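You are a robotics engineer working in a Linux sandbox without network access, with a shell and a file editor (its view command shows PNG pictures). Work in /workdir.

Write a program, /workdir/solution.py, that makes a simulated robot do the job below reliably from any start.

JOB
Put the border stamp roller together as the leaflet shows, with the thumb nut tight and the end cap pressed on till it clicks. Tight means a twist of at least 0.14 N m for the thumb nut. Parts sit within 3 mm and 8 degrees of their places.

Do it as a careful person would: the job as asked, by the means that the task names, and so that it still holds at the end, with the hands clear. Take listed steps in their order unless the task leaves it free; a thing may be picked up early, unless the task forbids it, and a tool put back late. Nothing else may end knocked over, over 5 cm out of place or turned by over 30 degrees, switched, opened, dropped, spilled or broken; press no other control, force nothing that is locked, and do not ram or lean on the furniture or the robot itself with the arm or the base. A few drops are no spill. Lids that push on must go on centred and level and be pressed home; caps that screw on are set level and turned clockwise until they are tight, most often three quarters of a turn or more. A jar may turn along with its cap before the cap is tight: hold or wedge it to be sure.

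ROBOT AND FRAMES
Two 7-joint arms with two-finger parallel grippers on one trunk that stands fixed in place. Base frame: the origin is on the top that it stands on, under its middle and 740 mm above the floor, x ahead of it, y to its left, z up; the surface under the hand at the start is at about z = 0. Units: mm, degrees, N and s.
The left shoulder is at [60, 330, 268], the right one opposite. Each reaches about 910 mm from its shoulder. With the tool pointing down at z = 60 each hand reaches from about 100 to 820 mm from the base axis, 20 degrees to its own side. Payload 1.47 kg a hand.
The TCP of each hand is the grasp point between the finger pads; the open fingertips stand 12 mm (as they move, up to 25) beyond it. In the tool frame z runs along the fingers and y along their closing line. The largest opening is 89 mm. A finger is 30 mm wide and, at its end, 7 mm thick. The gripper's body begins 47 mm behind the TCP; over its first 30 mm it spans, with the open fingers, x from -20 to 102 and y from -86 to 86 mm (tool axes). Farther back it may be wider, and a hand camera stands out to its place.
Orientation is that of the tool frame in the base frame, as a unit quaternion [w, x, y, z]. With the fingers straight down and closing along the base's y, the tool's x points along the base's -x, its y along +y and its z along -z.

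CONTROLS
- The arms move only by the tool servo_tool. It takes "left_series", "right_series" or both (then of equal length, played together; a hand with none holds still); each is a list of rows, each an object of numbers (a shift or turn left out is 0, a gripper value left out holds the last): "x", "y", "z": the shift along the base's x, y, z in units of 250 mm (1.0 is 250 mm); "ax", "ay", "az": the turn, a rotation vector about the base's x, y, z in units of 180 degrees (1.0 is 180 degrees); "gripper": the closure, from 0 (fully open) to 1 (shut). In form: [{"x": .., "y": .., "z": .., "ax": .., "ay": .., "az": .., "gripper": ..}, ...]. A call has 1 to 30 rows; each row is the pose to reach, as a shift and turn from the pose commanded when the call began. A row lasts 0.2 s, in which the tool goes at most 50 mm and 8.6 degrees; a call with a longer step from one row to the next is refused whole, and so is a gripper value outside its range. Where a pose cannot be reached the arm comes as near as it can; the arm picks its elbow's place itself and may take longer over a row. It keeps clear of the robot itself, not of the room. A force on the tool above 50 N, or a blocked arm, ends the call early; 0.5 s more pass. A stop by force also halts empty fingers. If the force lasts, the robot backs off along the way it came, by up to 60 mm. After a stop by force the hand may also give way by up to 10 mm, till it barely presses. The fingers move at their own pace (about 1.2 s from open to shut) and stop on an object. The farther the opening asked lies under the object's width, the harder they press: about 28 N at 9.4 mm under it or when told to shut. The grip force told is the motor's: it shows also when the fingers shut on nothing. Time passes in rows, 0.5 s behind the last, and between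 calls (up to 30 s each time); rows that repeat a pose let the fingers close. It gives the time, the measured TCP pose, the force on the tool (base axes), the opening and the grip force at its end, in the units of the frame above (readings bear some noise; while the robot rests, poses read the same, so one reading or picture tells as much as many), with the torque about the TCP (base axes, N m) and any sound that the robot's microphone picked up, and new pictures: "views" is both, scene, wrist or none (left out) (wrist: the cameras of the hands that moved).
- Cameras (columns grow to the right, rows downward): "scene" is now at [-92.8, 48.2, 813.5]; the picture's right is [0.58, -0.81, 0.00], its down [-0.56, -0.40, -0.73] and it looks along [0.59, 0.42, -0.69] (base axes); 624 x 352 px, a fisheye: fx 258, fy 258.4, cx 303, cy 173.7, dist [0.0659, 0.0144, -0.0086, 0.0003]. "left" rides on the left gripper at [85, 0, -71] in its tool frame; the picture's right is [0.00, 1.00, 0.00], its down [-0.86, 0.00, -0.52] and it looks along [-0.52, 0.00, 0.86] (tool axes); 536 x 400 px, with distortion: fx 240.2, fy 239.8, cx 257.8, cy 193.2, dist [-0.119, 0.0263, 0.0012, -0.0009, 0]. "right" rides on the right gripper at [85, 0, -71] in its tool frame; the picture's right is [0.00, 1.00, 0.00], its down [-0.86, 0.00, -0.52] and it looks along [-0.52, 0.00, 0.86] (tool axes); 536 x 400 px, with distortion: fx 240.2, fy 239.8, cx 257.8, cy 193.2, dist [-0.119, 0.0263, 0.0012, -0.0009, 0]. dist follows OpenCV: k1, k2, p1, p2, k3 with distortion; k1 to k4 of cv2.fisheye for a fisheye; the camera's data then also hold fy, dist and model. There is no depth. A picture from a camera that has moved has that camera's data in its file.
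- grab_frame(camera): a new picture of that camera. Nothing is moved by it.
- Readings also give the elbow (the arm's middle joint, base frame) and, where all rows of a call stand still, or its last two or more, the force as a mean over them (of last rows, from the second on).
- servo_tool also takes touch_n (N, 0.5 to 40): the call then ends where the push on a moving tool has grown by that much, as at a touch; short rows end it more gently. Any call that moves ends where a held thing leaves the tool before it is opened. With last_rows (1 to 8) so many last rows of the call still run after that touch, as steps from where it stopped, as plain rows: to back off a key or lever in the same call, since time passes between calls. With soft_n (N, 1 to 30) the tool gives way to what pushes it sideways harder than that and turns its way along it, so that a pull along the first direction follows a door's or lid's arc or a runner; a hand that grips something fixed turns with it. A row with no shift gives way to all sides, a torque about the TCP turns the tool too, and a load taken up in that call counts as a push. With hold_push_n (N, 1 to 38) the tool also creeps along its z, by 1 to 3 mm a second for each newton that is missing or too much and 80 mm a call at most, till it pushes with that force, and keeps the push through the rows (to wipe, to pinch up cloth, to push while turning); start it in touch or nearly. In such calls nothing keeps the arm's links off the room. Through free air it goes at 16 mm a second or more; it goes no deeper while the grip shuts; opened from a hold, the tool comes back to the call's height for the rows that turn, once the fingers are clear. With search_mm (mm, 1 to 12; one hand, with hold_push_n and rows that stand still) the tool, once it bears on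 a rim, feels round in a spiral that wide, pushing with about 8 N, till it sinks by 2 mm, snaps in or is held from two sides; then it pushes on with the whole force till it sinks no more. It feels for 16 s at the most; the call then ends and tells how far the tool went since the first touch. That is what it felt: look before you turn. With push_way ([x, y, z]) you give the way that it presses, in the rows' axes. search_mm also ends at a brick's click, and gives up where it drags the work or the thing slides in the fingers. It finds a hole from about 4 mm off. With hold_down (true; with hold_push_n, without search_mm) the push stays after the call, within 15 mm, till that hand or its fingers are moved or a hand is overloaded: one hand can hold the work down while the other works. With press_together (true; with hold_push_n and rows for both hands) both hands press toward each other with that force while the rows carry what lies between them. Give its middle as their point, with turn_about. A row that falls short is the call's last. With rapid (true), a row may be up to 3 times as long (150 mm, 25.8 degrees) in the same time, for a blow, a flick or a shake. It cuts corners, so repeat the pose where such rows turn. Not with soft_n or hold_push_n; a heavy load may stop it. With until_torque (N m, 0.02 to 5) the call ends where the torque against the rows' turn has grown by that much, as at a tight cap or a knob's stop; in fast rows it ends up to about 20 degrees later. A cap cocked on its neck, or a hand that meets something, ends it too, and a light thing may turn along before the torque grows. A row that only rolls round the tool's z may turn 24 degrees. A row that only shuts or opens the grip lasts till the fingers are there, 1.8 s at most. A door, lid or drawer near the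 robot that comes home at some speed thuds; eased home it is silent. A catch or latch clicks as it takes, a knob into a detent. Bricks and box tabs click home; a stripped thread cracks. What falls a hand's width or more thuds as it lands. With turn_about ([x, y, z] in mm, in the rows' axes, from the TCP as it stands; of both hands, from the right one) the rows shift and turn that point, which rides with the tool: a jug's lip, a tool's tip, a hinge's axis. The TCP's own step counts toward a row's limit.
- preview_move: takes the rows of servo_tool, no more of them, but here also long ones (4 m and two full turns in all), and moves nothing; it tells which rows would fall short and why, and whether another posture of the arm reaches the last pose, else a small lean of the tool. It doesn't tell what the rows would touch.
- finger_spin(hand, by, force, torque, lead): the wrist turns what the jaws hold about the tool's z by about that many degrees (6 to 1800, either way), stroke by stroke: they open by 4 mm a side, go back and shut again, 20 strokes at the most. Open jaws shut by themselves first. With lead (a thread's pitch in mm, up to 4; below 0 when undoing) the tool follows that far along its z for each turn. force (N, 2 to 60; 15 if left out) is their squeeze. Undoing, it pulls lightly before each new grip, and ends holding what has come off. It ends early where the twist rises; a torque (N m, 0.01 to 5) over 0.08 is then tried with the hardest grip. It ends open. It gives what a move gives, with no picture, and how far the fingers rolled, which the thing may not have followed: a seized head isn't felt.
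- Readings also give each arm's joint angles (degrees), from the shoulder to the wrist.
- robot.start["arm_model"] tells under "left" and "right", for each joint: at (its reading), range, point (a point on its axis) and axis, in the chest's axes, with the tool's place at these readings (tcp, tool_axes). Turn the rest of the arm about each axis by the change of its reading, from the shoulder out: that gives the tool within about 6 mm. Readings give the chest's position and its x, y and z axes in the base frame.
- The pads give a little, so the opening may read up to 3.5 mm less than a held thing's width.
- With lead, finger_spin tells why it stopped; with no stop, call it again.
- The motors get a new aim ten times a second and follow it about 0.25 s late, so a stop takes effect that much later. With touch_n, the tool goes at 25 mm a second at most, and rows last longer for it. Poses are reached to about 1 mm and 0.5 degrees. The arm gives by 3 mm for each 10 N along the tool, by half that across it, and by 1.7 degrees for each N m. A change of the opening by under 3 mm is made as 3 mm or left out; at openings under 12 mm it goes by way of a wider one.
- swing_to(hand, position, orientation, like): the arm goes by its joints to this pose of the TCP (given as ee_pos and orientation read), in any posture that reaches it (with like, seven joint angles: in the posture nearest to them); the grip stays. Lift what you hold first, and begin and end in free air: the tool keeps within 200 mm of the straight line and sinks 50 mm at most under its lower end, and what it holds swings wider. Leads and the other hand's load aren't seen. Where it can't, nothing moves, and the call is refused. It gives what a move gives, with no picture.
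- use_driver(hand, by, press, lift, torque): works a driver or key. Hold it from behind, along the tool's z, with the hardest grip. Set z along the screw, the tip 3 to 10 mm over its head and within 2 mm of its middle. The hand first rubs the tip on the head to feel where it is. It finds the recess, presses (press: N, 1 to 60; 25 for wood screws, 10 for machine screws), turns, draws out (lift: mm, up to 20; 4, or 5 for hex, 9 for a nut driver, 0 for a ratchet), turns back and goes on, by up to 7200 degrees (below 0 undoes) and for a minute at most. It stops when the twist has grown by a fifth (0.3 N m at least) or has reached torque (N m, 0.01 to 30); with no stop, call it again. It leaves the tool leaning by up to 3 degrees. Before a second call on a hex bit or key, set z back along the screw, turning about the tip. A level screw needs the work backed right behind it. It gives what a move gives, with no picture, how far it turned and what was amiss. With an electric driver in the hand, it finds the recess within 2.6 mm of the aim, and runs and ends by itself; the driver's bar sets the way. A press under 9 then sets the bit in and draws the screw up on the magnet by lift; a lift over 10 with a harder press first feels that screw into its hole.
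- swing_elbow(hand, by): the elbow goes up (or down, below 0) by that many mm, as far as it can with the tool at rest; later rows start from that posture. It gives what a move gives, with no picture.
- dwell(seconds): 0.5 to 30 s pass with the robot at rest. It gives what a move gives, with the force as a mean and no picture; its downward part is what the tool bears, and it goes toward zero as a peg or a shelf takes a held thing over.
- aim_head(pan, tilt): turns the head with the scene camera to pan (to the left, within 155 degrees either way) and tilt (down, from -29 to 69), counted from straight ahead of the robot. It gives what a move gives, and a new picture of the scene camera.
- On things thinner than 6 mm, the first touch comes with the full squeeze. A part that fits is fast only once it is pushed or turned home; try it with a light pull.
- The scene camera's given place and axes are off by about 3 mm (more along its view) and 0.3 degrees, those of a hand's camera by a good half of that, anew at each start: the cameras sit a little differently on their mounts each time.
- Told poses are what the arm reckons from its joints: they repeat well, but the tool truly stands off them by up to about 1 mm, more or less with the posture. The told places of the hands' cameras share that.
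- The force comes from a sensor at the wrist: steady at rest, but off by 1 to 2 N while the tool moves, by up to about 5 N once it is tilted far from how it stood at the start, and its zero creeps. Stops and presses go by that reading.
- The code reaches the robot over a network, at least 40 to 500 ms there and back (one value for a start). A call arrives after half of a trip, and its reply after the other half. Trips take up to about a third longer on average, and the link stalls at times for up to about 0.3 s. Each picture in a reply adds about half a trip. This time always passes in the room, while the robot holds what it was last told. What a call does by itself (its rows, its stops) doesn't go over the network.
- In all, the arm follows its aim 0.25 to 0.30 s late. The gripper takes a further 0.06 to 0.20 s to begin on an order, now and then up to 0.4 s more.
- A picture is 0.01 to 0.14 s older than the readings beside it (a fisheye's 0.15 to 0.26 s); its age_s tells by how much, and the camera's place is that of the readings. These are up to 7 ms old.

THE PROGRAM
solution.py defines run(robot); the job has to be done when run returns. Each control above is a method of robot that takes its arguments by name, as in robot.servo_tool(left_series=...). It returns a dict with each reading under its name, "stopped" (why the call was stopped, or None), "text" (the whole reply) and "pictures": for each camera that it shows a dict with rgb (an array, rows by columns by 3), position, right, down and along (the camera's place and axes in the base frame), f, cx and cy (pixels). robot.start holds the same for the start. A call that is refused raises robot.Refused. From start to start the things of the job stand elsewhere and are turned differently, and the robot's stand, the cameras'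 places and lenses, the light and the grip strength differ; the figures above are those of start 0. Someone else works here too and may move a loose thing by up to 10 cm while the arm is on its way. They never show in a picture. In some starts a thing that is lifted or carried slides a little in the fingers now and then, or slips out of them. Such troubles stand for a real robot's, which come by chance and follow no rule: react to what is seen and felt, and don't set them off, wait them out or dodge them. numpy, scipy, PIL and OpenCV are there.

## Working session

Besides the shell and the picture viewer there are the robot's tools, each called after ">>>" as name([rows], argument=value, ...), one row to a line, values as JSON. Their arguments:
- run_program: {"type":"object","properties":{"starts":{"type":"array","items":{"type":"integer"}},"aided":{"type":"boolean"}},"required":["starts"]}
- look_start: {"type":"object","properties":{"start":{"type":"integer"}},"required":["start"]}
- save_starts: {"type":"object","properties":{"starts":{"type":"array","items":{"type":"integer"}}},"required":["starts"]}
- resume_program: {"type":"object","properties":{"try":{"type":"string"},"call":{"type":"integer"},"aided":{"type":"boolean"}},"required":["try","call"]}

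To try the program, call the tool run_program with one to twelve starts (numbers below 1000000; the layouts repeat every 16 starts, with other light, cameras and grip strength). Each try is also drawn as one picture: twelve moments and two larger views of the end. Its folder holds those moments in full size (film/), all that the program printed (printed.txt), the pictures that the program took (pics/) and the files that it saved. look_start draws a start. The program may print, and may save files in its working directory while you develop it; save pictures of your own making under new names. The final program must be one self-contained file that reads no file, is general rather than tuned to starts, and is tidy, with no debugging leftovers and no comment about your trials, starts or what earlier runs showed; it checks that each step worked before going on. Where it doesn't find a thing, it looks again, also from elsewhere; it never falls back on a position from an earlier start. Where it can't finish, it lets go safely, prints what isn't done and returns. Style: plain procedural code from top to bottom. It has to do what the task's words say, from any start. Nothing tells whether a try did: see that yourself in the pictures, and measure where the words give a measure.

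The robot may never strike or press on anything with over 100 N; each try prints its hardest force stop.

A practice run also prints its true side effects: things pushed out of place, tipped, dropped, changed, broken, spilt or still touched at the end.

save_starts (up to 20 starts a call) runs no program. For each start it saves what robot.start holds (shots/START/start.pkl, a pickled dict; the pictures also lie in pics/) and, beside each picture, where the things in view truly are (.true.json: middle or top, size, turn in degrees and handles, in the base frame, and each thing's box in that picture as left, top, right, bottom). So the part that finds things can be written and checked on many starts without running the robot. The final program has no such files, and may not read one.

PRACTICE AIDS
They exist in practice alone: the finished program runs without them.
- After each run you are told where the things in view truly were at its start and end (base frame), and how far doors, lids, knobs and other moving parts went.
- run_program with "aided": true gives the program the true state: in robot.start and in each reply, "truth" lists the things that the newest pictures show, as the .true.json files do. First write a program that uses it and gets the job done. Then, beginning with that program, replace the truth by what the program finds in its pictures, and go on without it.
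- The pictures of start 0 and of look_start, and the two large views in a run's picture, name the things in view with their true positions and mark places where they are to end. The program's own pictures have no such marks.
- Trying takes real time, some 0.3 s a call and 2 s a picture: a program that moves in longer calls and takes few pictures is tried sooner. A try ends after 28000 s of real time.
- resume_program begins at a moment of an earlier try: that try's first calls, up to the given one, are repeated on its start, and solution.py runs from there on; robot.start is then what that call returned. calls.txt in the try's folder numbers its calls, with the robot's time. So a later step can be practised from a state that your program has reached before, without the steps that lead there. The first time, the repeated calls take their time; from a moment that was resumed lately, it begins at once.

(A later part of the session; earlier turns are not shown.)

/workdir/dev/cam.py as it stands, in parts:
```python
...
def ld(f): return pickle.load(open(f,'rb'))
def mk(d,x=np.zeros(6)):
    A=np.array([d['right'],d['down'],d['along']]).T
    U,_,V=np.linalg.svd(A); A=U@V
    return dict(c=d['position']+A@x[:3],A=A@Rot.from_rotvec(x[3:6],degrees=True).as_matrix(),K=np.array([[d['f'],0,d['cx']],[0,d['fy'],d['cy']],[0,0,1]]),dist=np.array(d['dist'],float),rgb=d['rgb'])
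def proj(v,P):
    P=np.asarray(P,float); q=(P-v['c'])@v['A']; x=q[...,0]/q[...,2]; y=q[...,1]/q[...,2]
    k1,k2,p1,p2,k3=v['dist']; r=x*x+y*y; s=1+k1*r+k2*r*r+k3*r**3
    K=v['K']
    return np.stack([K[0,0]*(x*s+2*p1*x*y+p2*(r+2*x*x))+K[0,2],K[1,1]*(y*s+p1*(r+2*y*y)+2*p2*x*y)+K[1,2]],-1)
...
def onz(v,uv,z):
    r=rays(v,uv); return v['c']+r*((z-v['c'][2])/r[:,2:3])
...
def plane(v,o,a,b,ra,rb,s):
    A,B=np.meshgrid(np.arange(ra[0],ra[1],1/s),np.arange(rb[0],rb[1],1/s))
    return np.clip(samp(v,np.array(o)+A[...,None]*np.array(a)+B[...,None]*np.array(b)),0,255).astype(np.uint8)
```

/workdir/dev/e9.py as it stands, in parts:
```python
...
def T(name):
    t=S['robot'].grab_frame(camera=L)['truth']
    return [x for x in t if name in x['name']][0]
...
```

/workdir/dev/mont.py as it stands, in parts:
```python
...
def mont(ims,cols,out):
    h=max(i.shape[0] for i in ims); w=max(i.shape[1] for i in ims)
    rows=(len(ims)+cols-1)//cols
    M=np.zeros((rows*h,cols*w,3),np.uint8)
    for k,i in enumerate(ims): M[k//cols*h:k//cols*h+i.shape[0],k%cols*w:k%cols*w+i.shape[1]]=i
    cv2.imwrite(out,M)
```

View /tmp/m.png

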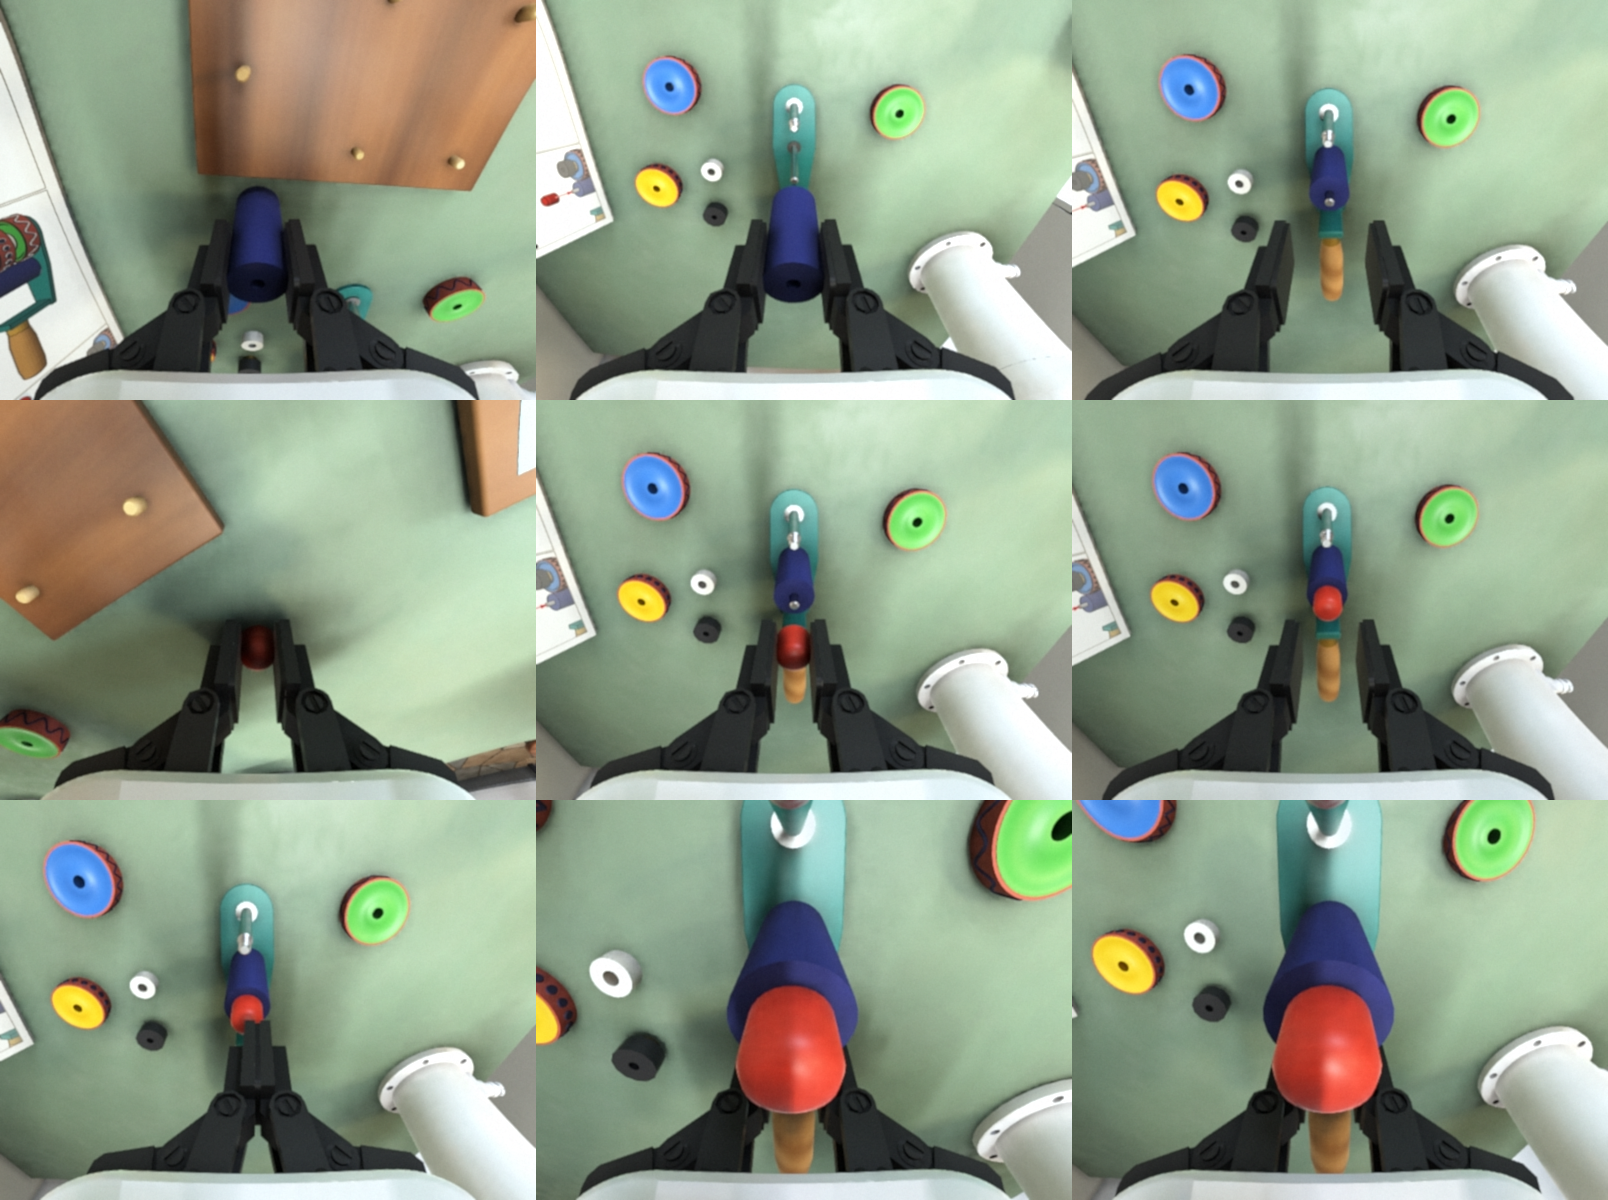

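View /workdir/runs/012_start18/film.png

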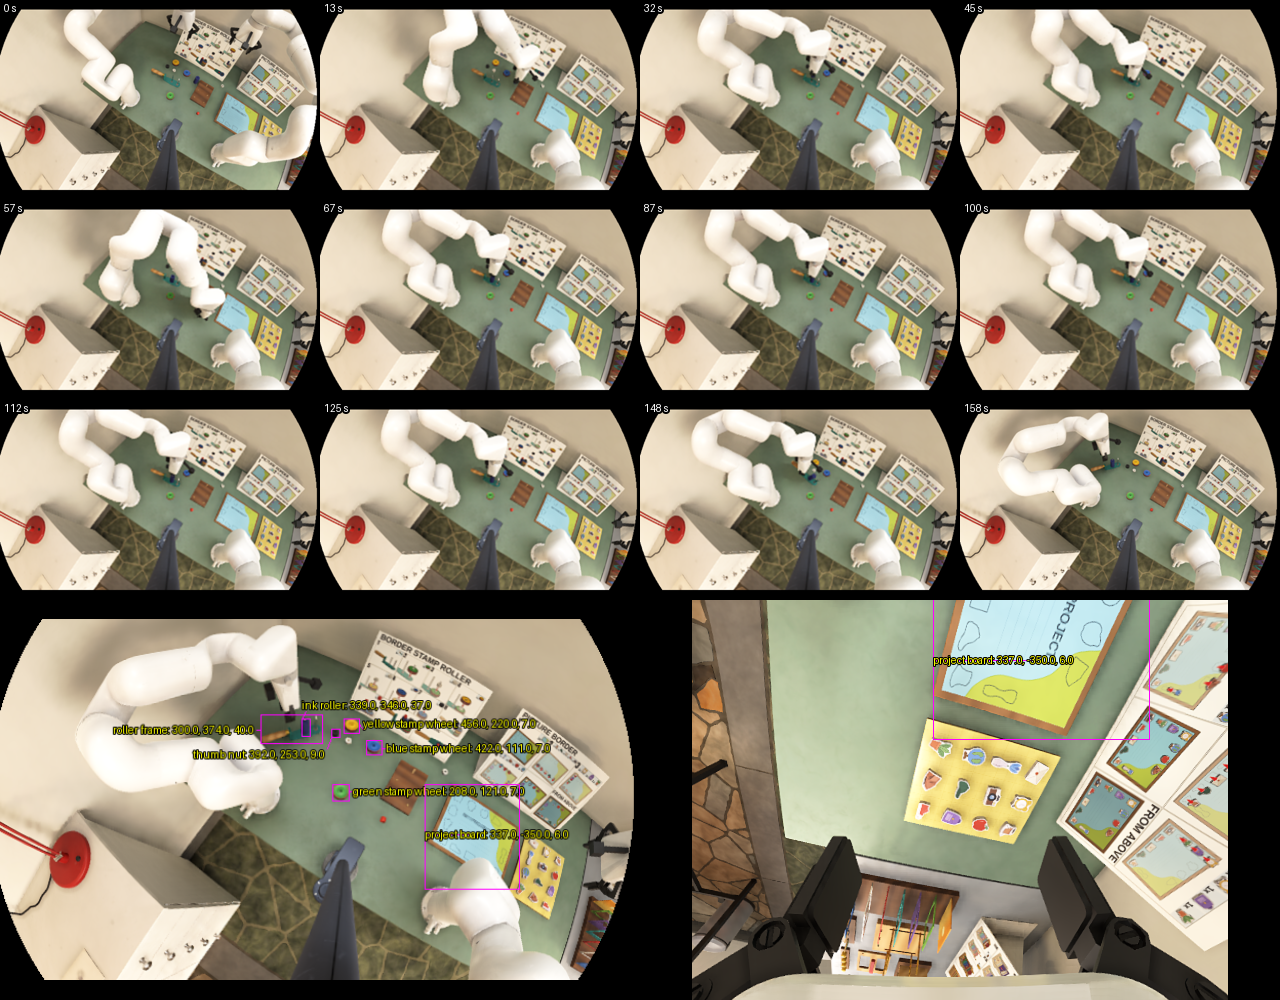

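```bash
cd /workdir; cut -c1-200 runs/012_start18/log.txt | head -24; ls runs/012_start18/film
```

```text
[305.31 166.62] {'name': 'ink roller', 'centre': [396.0, 29.0, 31.0], 'size': [28.0, 28.0, 62.0], 'yaw': -7.0, 'tilt': 0, 'foot_top_z': [0.0, 62.0]}
at roller [396.7  28.8  60.2] F [-0.1, 0.0, -0.1] T [0.0, 0.0, 0.0] w 44.0 0.0
grip [396.6  28.8  60.1] F [-0.1, 0.3, 0.0] T [-0.04, 0.01, 0.0] w 27.2 27.4
lift [395.5  29.5 169.4] F [-0.1, 0.1, -0.1] T [-0.02, 0.01, 0.0] w 27.2 27.4
   ! ["stopped in row 4 (left hand): the force on the tool changed by as much as was asked; the commanded pose now lies on the row's line, as far along as the tool got"]
bottom 75.8 [307.  167.2 135.5] F [-0.5, -0.1, 0.5] T [-0.01, -0.03, 0.0] w 27.2 28.2
   dt 5.6 
   ! ["stopped in row 2 (left hand): the force on the tool changed by as much as was asked; the commanded pose now lies on the row's line, as far along as the tool got"]
bottom 74.9 [306.8 167.8 134.6] F [-0.1, 0.2, 0.1] T [-0.05, -0.01, 0.0] w 27.2 27.8
   dt 5.5 
bottom 6.9 [307.2 167.5  66.6] F [-0.2, 0.0, 0.3] T [-0.01, -0.02, 0.0] w 27.2 28.4
   truth [('roller f', [302.0, 216.0, 40.0], 0, -84.0), ('ink roll', [307.0, 169.0, 37.0], 0, -12.0)]
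at cap [205.2 -85.4  27.8] F [-0.1, 0.0, 0.5] T [-0.02, -0.01, 0.0] w 34.4 0.1
grip [205.1 -85.2  27.6] F [-0.3, 0.2, 0.2] T [-0.04, -0.02, 0.0] w 17.3 27.3
lift [205.5 -84.3 136.8] F [-0.1, 0.2, 0.2] T [-0.04, 0.0, 0.0] w 17.3 27.0
   ! ['stopped in row 5 (left hand): the held thing left the tool; the commanded pose is now the measured one']
   ! ["stopped in row 5 (left hand): the force on the tool changed by as much as was asked; the commanded pose now lies on the row's line, as far along as the tool got"]
(4, 0) bottom 77.5 [311.7 166.7 104.5] F [-0.4, -0.2, 1.0] T [-0.02, -0.04, 0.0] w 6.4 0.1
   ! ["stopped in row 5 (left hand): the force on the tool changed by as much as was asked; the commanded pose now lies on the row's line, as far along as the tool got"]
(2.5, 0) bottom 77.3 [310.1 167.3 104.3] F [-0.7, 0.3, 1.0] T [-0.03, -0.02, 0.0] w 6.7 0.3
   ! ["stopped in row 5 (left hand): the force on the tool changed by as much as was asked; the commanded pose now lies on the row's line, as far along as the tool got"]
(1.5, 0) bottom 76.2 [308.8 167.2 103.2] F [-0.6, 0.3, 0.7] T [-0.03, 0.02, 0.0] w 6.7 0.0
   ! ["stopped in row 9 (left hand): the force on the tool changed by as much as was asked; the commanded pose now lies on the row's line, as far along as the tool got"]
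(0, 0) bottom 66.5 [307.2 167.6  93.5] F [-0.1, 0.1, 0.9] T [-0.04, -0.01, 0.0] w 6.4 0.0
00_0s.png
01_13s.png
02_32s.png
03_45s.png
04_57s.png
05_67s.png
06_87s.png
07_100s.png
08_112s.png
09_125s.png
10_148s.png
11_158s.png
```

```bash
cd /workdir/dev; cat > lay.py <<'E'
from cam import *; from mont import mont
import re
def unit(a): return np.array([np.cos(np.radians(a)), np.sin(np.radians(a))])
runs=sorted(glob.glob('/workdir/runs/009_*')+glob.glob('/workdir/runs/010_*'),key=lambda r:int(r.split('start')[1])%16)
col=dict(green=(0,220,0),yellow=(0,220,255),blue=(255,120,0),spacer=(255,255,255),thumb=(0,0,0),ink=(120,20,20),end=(0,0,255))
ims=[]; LAY={}
for r in runs:
    seen={}
    for f in sorted(glob.glob(r+'/s[0-9].pkl')):
        for t in ld(f)['truth']: seen.setdefault((t['name'],*(np.array(t['centre'][:2])//30 if t['name'] in('spacer','leaflet') else ())),t)
    n=int(r.split('start')[1])%16; LAY[n]=list(seen.values())
    im=np.full((250,400,3),(150,180,150),np.uint8); P=lambda p:(int((800-p[1])/3),int((680-p[0])/3))
    cv2.circle(im,P((60,330)),21,(230,230,230),-1); cv2.circle(im,P((60,330)),75,(90,90,90),1)
    for t in sorted(seen.values(),key=lambda t:-t['size'][0]):
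        c=np.array(t['centre'][:2]); k=t['name'].split()[0]
        if k in col: cv2.circle(im,P(c),int(t['size'][0]/6),col[k],-1)
        elif k=='roller':
            u=unit(t['yaw']); cv2.line(im,P(c+89*u),P(c),(130,130,0),13); cv2.line(im,P(c-105*u),P(c-10*u),(60,140,220),7)
            print(n,'axle r',np.linalg.norm(c+89*u-[60,330]).round(),'inner',np.linalg.norm(c+47.5*u-[60,330]).round(),'bracket',np.linalg.norm(c-8*u-[60,330]).round(),c+89*u,t['yaw'])
        else:
            u=unit(t['yaw']); v=unit(t['yaw']+90); cv2.fillPoly(im,[np.array([P(c+a*u*t['size'][0]/2+b*v*t['size'][1]/2) for a,b in((1,1),(1,-1),(-1,-1),(-1,1))])],(220,220,220) if k=='leaflet' else (50,90,150))
    cv2.putText(im,str(n),(5,240),0,0.7,(0,0,0),2); im[0]=0; im[:,0]=0; ims.append(im)
mont(ims,4,'/tmp/m.png'); pickle.dump(LAY,open('lay.pkl','wb'))
E
python3 lay.py
```

```text
0 axle r 252.0 inner 241.0 bracket 238.0 [223.09 522.11] -21.0
1 axle r 385.0 inner 345.0 bracket 291.0 [298.02  27.01] -64.0
2 axle r 322.0 inner 295.0 bracket 265.0 [308.21 125.22] -86.0
3 axle r 190.0 inner 183.0 bracket 188.0 [179.95 182.1 ] -125.0
4 axle r 326.0 inner 284.0 bracket 230.0 [321.08 135.5 ] -30.0
5 axle r 339.0 inner 374.0 bracket 422.0 [254.55 608.01] -89.0
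6 axle r 379.0 inner 391.0 bracket 412.0 [118.22 -44.79] 176.0
7 axle r 128.0 inner 148.0 bracket 186.0 [107.01 210.45] -179.0
8 axle r 293.0 inner 259.0 bracket 218.0 [316.78 189.21] 4.0
9 axle r 211.0 inner 226.0 bracket 256.0 [202.01 173.98] -154.0
10 axle r 355.0 inner 330.0 bracket 301.0 [312.79  80.22] -94.0
11 axle r 354.0 inner 319.0 bracket 276.0 [247.  30.] -90.0
12 axle r 181.0 inner 209.0 bracket 253.0 [146.35 171.45] 170.0
13 axle r 323.0 inner 313.0 bracket 308.0 [321.   520.69] -36.0
14 axle r 324.0 inner 283.0 bracket 227.0 [322.18 520.21] 40.0
15 axle r 325.0 inner 303.0 bracket 281.0 [316.11 130.02] 17.0
```

View /tmp/m.png

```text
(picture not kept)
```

```bash
cd /workdir/dev; cat > /tmp/a.py <<'E'
import sys; sys.path.insert(0,'/workdir/dev')
from cam import *; from mont import mont
runs=sorted(glob.glob('/workdir/runs/009_*')+glob.glob('/workdir/runs/010_*'),key=lambda r:int(r.split('start')[1])%16)
ims=[]
for k in ('spacer','spacer2','thumb','end','ink','green','yellow','blue','frame'):
  for r in runs:
    fs=sorted(glob.glob(r+f'/c*_{k.strip("2")}.pkl'))
    if not fs: ims.append(np.zeros((96,96,3),np.uint8)); continue
    d=ld(fs[-1 if k=='spacer2' else 0]); v=mk(d)
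    ts=[t for t in d['truth'] if k.strip('2') in t['name']]
    if not ts: ims.append(np.zeros((96,96,3),np.uint8)); continue
    t=min(ts,key=lambda t:np.linalg.norm(t['centre'][:2]-v['c'][:2])); s=max(t['size'][:2])*0.6+14; c=np.array(t['centre'])
    if k=='frame': s=70; c=np.r_[c[:2]+50*np.array([np.cos(np.radians(t['yaw'])),np.sin(np.radians(t['yaw']))]),4]
    ims.append(plane(v,c,[0,-1,0],[-1,0,0],(-s,s-1e-3),(-s,s-1e-3),48/s)[:,:,::-1])
mont(ims,16,'/tmp/m2.png')
E
python3 /tmp/a.py
```

```text
(no output)
```

View /tmp/m2.png

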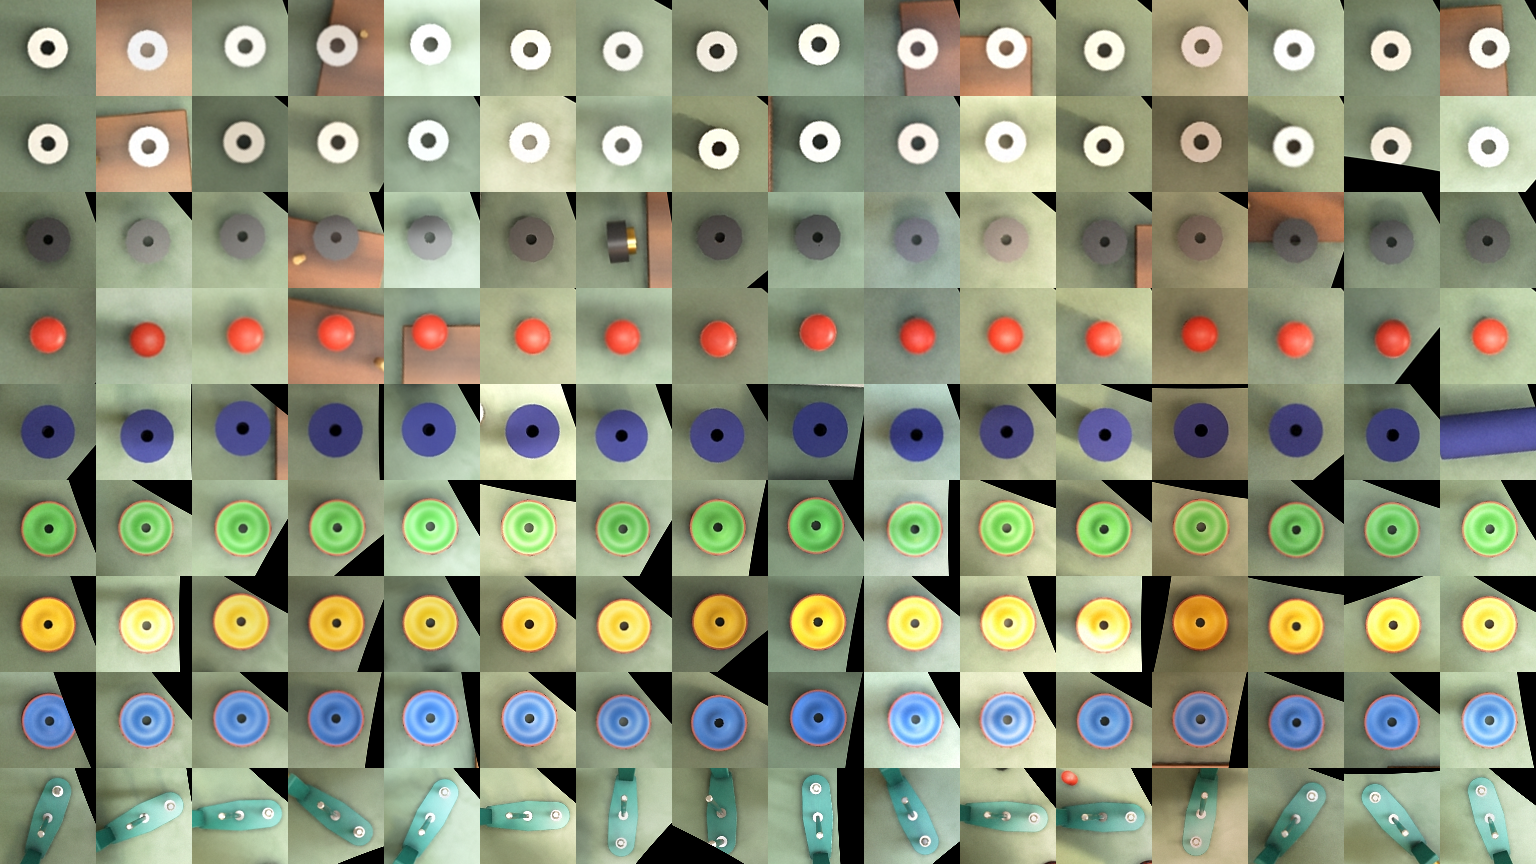

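```bash
cd /workdir/dev; python3 -c "import matplotlib; print(matplotlib.__version__)"; cat > /tmp/a.py <<'E'
import sys; sys.path.insert(0,'/workdir/dev')
from cam import *; from mont import mont
runs=sorted(glob.glob('/workdir/runs/009_*')+glob.glob('/workdir/runs/010_*'),key=lambda r:int(r.split('start')[1])%16)
U,V=np.meshgrid(np.arange(0,536,3),np.arange(0,300,3)); uv=np.c_[U.ravel(),V.ravel()]
col={'green':(0,220,0),'yello':(0,220,255),'blue ':(255,120,0),'space':(255,255,255),'thumb':(0,0,0),'ink r':(120,20,20),'end c':(0,0,255),'rolle':(160,160,0),'peg b':(40,80,150),'table':(200,0,200)}
A=np.full((800,800,3),128,np.uint8); B=A.copy(); pts={k:[] for k in col}; ims=[]
for r in runs:
  o=[]
  for f in sorted(glob.glob(r+'/[sc][0-9]*.pkl')):
    d=ld(f); v=mk(d); P=onz(v,uv,0); I=np.log(cv2.GaussianBlur(d['rgb'].astype(np.float32),(0,0),0.8)+12)
    F=np.dstack([I[...,0]-I[...,1],I[...,2]-I[...,1],I.mean(2)])
    q=F[uv[:,1],uv[:,0]]; ok=(P[:,0]>60)&(P[:,0]<500)&(np.linalg.norm(P[:,:2]-v['c'][:2],axis=1)<400)&(q[:,0]+q[:,1]<-0.15)&(abs(q[:,0]+0.1)<0.25)&(abs(q[:,1]+0.2)<0.25)&(q[:,2]>4.2)
    m=np.median(q[ok],0); o.append(m); F-=m; pts['table']+=list((q[ok]-m)[::400])
    if f.endswith('s3.pkl') : ims.append(np.clip((np.exp(I-np.array([m[0],0,m[1]])+(m[0]+m[1])/3-m[2])*[140,165,140])-12,0,255).astype(np.uint8)[:,:,::-1])
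    for t in d['truth']:
        k=t['name'][:5]
        if k not in col or t.get('tilt',0)>10: continue
        rad={'green':15,'yello':15,'blue ':15,'space':7.7,'thumb':9,'ink r':9,'end c':3,'rolle':13,'peg b':30}[k]; c=np.r_[t['centre'][:2],t['foot_top_z'][1]]
        if k=='rolle': c=np.r_[c[:2]+65*np.array([np.cos(np.radians(t['yaw'])),np.sin(np.radians(t['yaw']))]),4]
        if k=='peg b': c[2]=10
        if k=='end c': c[2]-=6
        if np.linalg.norm(c[:2]-v['c'][:2])>250: continue
        for a in (0,2.1,4.2):
            p=proj(v,c+rad*np.array([np.cos(a),np.sin(a),0])).round().astype(int)
            if 0<=p[0]<536 and 0<=p[1]<230: pts[k].append(F[p[1],p[0]])
  o=np.array(o); print(r[-7:],o.min(0),o.max(0))
for k in list(col)[::-1]:
    for p in pts[k]:
        cv2.circle(A,(int(400+p[0]*250),int(350-p[1]*220)),1,col[k],-1)
        cv2.circle(B,(int(400+(p[0]+p[1])/2*500),int(250-p[2]*250)),1,col[k],-1)
mont([A,B],2,'/tmp/m.png'); mont([cv2.resize(i,(400,300),interpolation=cv2.INTER_AREA) for i in ims],4,'/tmp/m2.png')
for k in col: print(k,np.percentile(pts[k],[3,15,50,85,97],axis=0).T.ravel())
E
python3 /tmp/a.py
```

```text
_start0 [-0.1  -0.23  4.86] [-0.07 -0.17  5.15]
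_start1 [-0.1  -0.2   4.98] [-0.08 -0.17  5.3 ]
start18 [-0.1  -0.21  4.79] [-0.07 -0.18  5.29]
_start3 [-0.07 -0.22  4.82] [-0.05 -0.18  5.14]
_start4 [-0.12 -0.16  5.02] [-0.1  -0.13  5.4 ]
_start5 [-0.05 -0.23  4.99] [-0.03 -0.21  5.35]
_start6 [-0.09 -0.19  4.88] [-0.08 -0.17  5.26]
_start7 [-0.07 -0.23  4.66] [-0.05 -0.2   5.06]
_start8 [-0.14 -0.18  4.79] [-0.12 -0.16  5.1 ]
_start9 [-0.11 -0.13  4.99] [-0.08 -0.11  5.28]
start10 [-0.04 -0.24  4.97] [-0.02 -0.22  5.37]
start11 [-0.06 -0.23  4.92] [-0.05 -0.19  5.28]
start12 [ 0.04 -0.28  4.64] [ 0.05 -0.26  5.06]
start13 [-0.07 -0.23  4.84] [-0.03 -0.19  5.16]
start14 [-0.1  -0.22  4.85] [-0.07 -0.18  5.22]
start15 [-0.1  -0.21  4.96] [-0.07 -0.16  5.35]
green [-0.5  -0.48 -0.41 -0.29 -0.2  -0.64 -0.58 -0.48 -0.31 -0.2  -0.45 -0.26 -0.11  0.1   0.22]
yello [ 0.06  0.09  0.22  0.34  0.38 -1.24 -1.14 -0.82 -0.39 -0.14 -0.32 -0.07  0.09  0.23  0.31]
blue  [-0.43 -0.39 -0.28 -0.18 -0.13  0.34  0.44  0.56  0.62  0.67 -0.4  -0.17  0.01  0.15  0.24]
space [0.03 0.05 0.09 0.13 0.16 0.04 0.09 0.15 0.19 0.22 0.18 0.28 0.45 0.6  0.69]
thumb [ 0.08  0.1   0.12  0.15  0.2   0.07  0.11  0.14  0.16  0.19 -0.96 -0.71 -0.45 -0.17 -0.07]
ink r [ 0.02  0.04  0.06  0.08  0.1   0.65  0.7   0.73  0.76  0.79 -0.85 -0.59 -0.46 -0.34 -0.26]
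end c [ 0.41  0.7   0.97  1.13  1.2  -0.14 -0.09 -0.03  0.03  0.08 -0.51 -0.37 -0.15  0.01  0.1 ]
rolle [-0.61 -0.51 -0.34 -0.16  0.04  0.    0.07  0.1   0.13  0.16 -0.54 -0.35 -0.13  0.08  0.21]
peg b [ 0.3   0.36  0.42  0.47  0.51 -0.25 -0.2  -0.12 -0.05  0.01 -0.6  -0.43 -0.23 -0.02  0.07]
table [-0.04 -0.02 -0.    0.02  0.04 -0.09 -0.03  0.    0.03  0.06 -0.45 -0.2   0.    0.15  0.28]Traceback (most recent call last):
  File "<string>", line 1, in <module>
    import matplotlib; print(matplotlib.__version__)
    ^^^^^^^^^^^^^^^^^
ModuleNotFoundError: No module named 'matplotlib'
```

View /tmp/m.png

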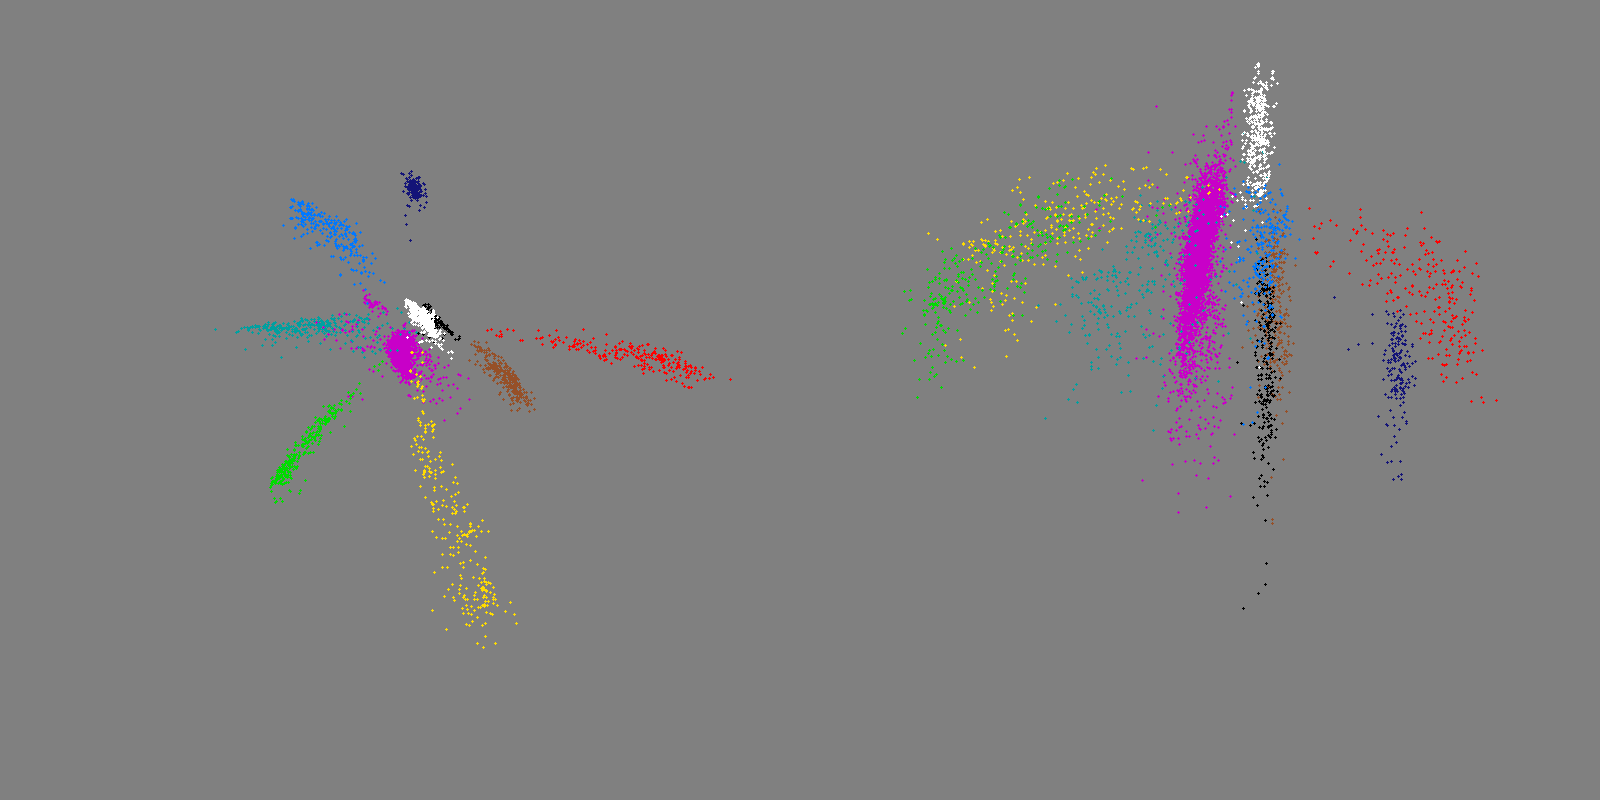

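View /tmp/m2.png

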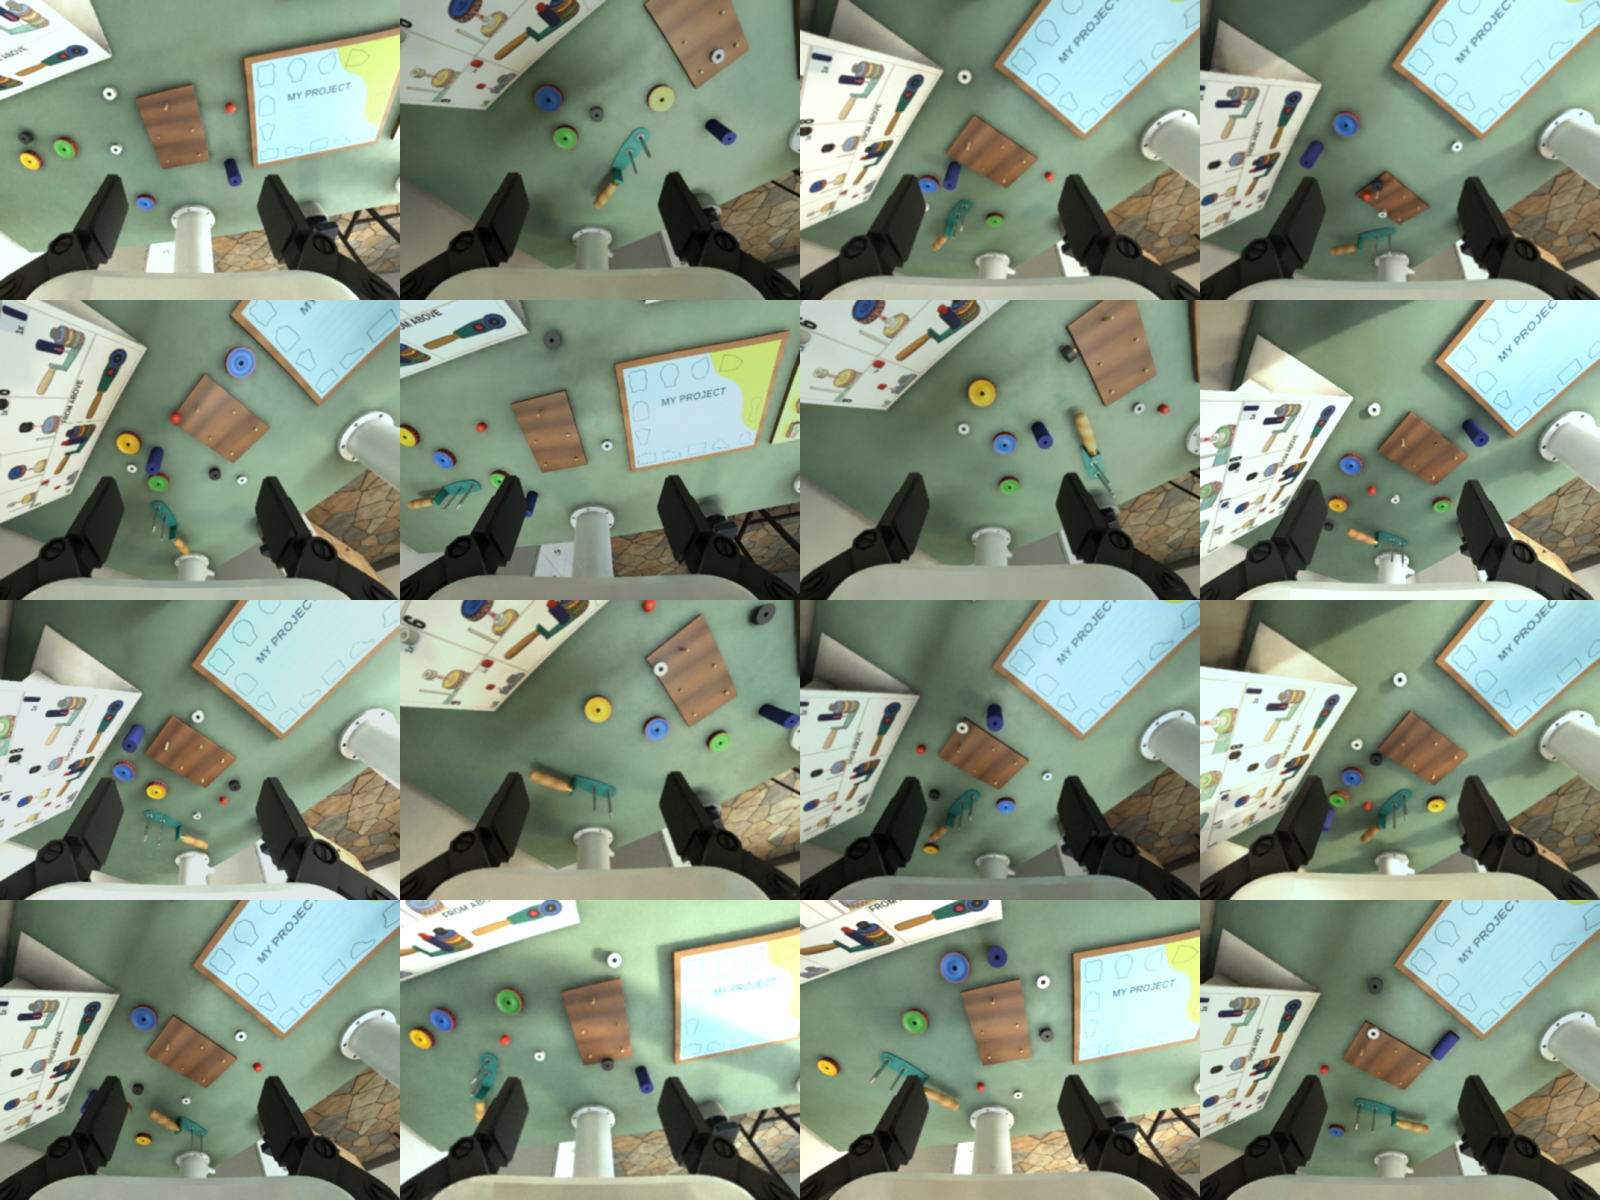

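```bash
mkdir -p /workdir/src; cd /workdir/dev; cat > /tmp/a.py <<'E'
import sys; sys.path.insert(0,'/workdir/dev')
from cam import *; from mont import mont
print(ld('/workdir/shots/0/start.pkl')['arm_model']['left'])
def lab(d):
    v=mk(d); U,V=np.meshgrid(np.arange(0,536,3),np.arange(0,300,3)); uv=np.c_[U.ravel(),V.ravel()]
    P=onz(v,uv,0); I=np.log(cv2.GaussianBlur(d['rgb'].astype(np.float32),(0,0),0.8)+12)
    F=np.dstack([I[...,0]-I[...,1],I[...,2]-I[...,1],I.mean(2)])
    q=F[uv[:,1],uv[:,0]]; ok=(P[:,0]>60)&(P[:,0]<500)&(q[:,0]+q[:,1]<-0.15)&(abs(q[:,0]+0.1)<0.25)&(abs(q[:,1]+0.2)<0.25)&(q[:,2]>4.2)
    F-=np.median(q[ok],0)+[.11,.14,0]; h=np.degrees(np.arctan2(F[...,1],F[...,0]))%360; s=np.hypot(F[...,0],F[...,1]); l=F[...,2]
    o=np.full(d['rgb'].shape,(255,0,255),np.uint8)
    for (a,b,m),c in {(203,268,0):(140,170,140),(210,252,.42):(0,220,0),(262,290,.25):(0,220,255),(290,308,.25):(100,180,230),(308,336,.15):(40,80,150),(336,361,.3):(0,0,255),(70,113,.25):(120,20,20),(113,152,.2):(255,120,0),(168,203,.16):(160,160,0)}.items(): o[(h>=a)&(h<b)&(s>m)]=c
    n=(abs(F[...,0]+F[...,1])<0.11)&(abs(F[...,0]-F[...,1])<0.22); o[n&(l>0.05)]=255; o[n&(l<=0.05)]=0
    return o
R='/workdir/runs/'
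fs=[R+'005_start2/v3.pkl',R+'012_start2/frame_grip.pkl',R+'010_start12/s3.pkl',R+'009_start3/s0.pkl']+glob.glob(R+'010_start4/c*thumb.pkl')+glob.glob(R+'009_start6/c*thumb.pkl')
import os
if not os.path.exists(fs[0]): fs[0]=sorted(glob.glob(R+'005_start2/v*.pkl'))[3]
ims=[]
for f in fs: d=ld(f); ims+=[d['rgb'][:330,:,::-1],lab(d)[:330]]
mont(ims,4,'/tmp/m.png')
print(sorted(os.listdir(R+'006_start2')))
ims=[]
runs=sorted(glob.glob('/workdir/runs/009_*')+glob.glob('/workdir/runs/010_*'),key=lambda r:int(r.split('start')[1])%16)
for k in('spacer','thumb'):
  n=0
  for r in runs:
    for f in sorted(glob.glob(r+'/c*.pkl')):
        d=ld(f); v=mk(d); hit=0
        for t in d['truth']:
            if k in t['name'] and 70<np.linalg.norm(t['centre'][:2]-v['c'][:2])<160:
                p=proj(v,t['centre']).astype(int)
                if 25<p[0]<510 and 25<p[1]<215 and n<16 and not hit:
                    n+=1; hit=1
                    for im in (d['rgb'][:,:,::-1],lab(d)): ims.append(cv2.resize(im[p[1]-24:p[1]+24,p[0]-24:p[0]+24],None,fx=2,fy=2,interpolation=cv2.INTER_NEAREST))
        if hit: break
mont(ims,16,'/tmp/m2.png')
E
python3 /tmp/a.py
```

```text
{'at': [-88.87, -14.62, 0.05, 125.36, 0.01, 69.29, 91.2], 'range': [[-175.0, 175.0], [-116.0, 118.0], [-175.0, 175.0], [-3.0, 181.0], [-175.0, 175.0], [-95.0, 178.0], [-175.0, 175.0]], 'point': [[60.0, 330.0, 0.0], [60.0, 330.0, 0.0], [58.5, 256.0, 283.5], [59.6, 306.8, 296.8], [66.7, 654.5, 248.0], [66.7, 654.5, 248.0], [68.3, 730.5, 151.0]], 'axis': [[0.0, 0.0, -1.0], [-0.9998, 0.0197, 0.0], [0.005, 0.2524, -0.9676], [-0.9998, 0.0206, 0.0002], [-0.0192, -0.9351, 0.354], [-0.9998, 0.0206, 0.0001], [0.0002, 0.0004, 1.0]], 'slides': [False, False, False, False, False, False, False], 'tcp': [68.3, 730.4, 1.2], 'tool_axes':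 [[-1.0, -0.0003, 0.0001], [-0.0003, 1.0, -0.0004], [-0.0002, -0.0004, -1.0]]}
['blue_grip.pkl', 'blue_on.pkl', 'blue_over.pkl', 'blue_t0.pkl', 'blue_t1.pkl', 'calls.txt', 'film', 'film.png', 'green_grip.pkl', 'green_on.pkl', 'green_over.pkl', 'nut_set.pkl', 'nut_spun.pkl', 'pics', 'printed.txt', 'solution.py', 'spacer2_grip.pkl', 'spacer2_on.pkl', 'spacer2_over.pkl', 'spacer_grip.pkl', 'spacer_on.pkl', 'spacer_over.pkl', 'thumb_grip.pkl', 'thumb_over.pkl', 'yellow_grip.pkl', 'yellow_on.pkl', 'yellow_over.pkl', 'yellow_t0.pkl', 'yellow_t1.pkl']
```

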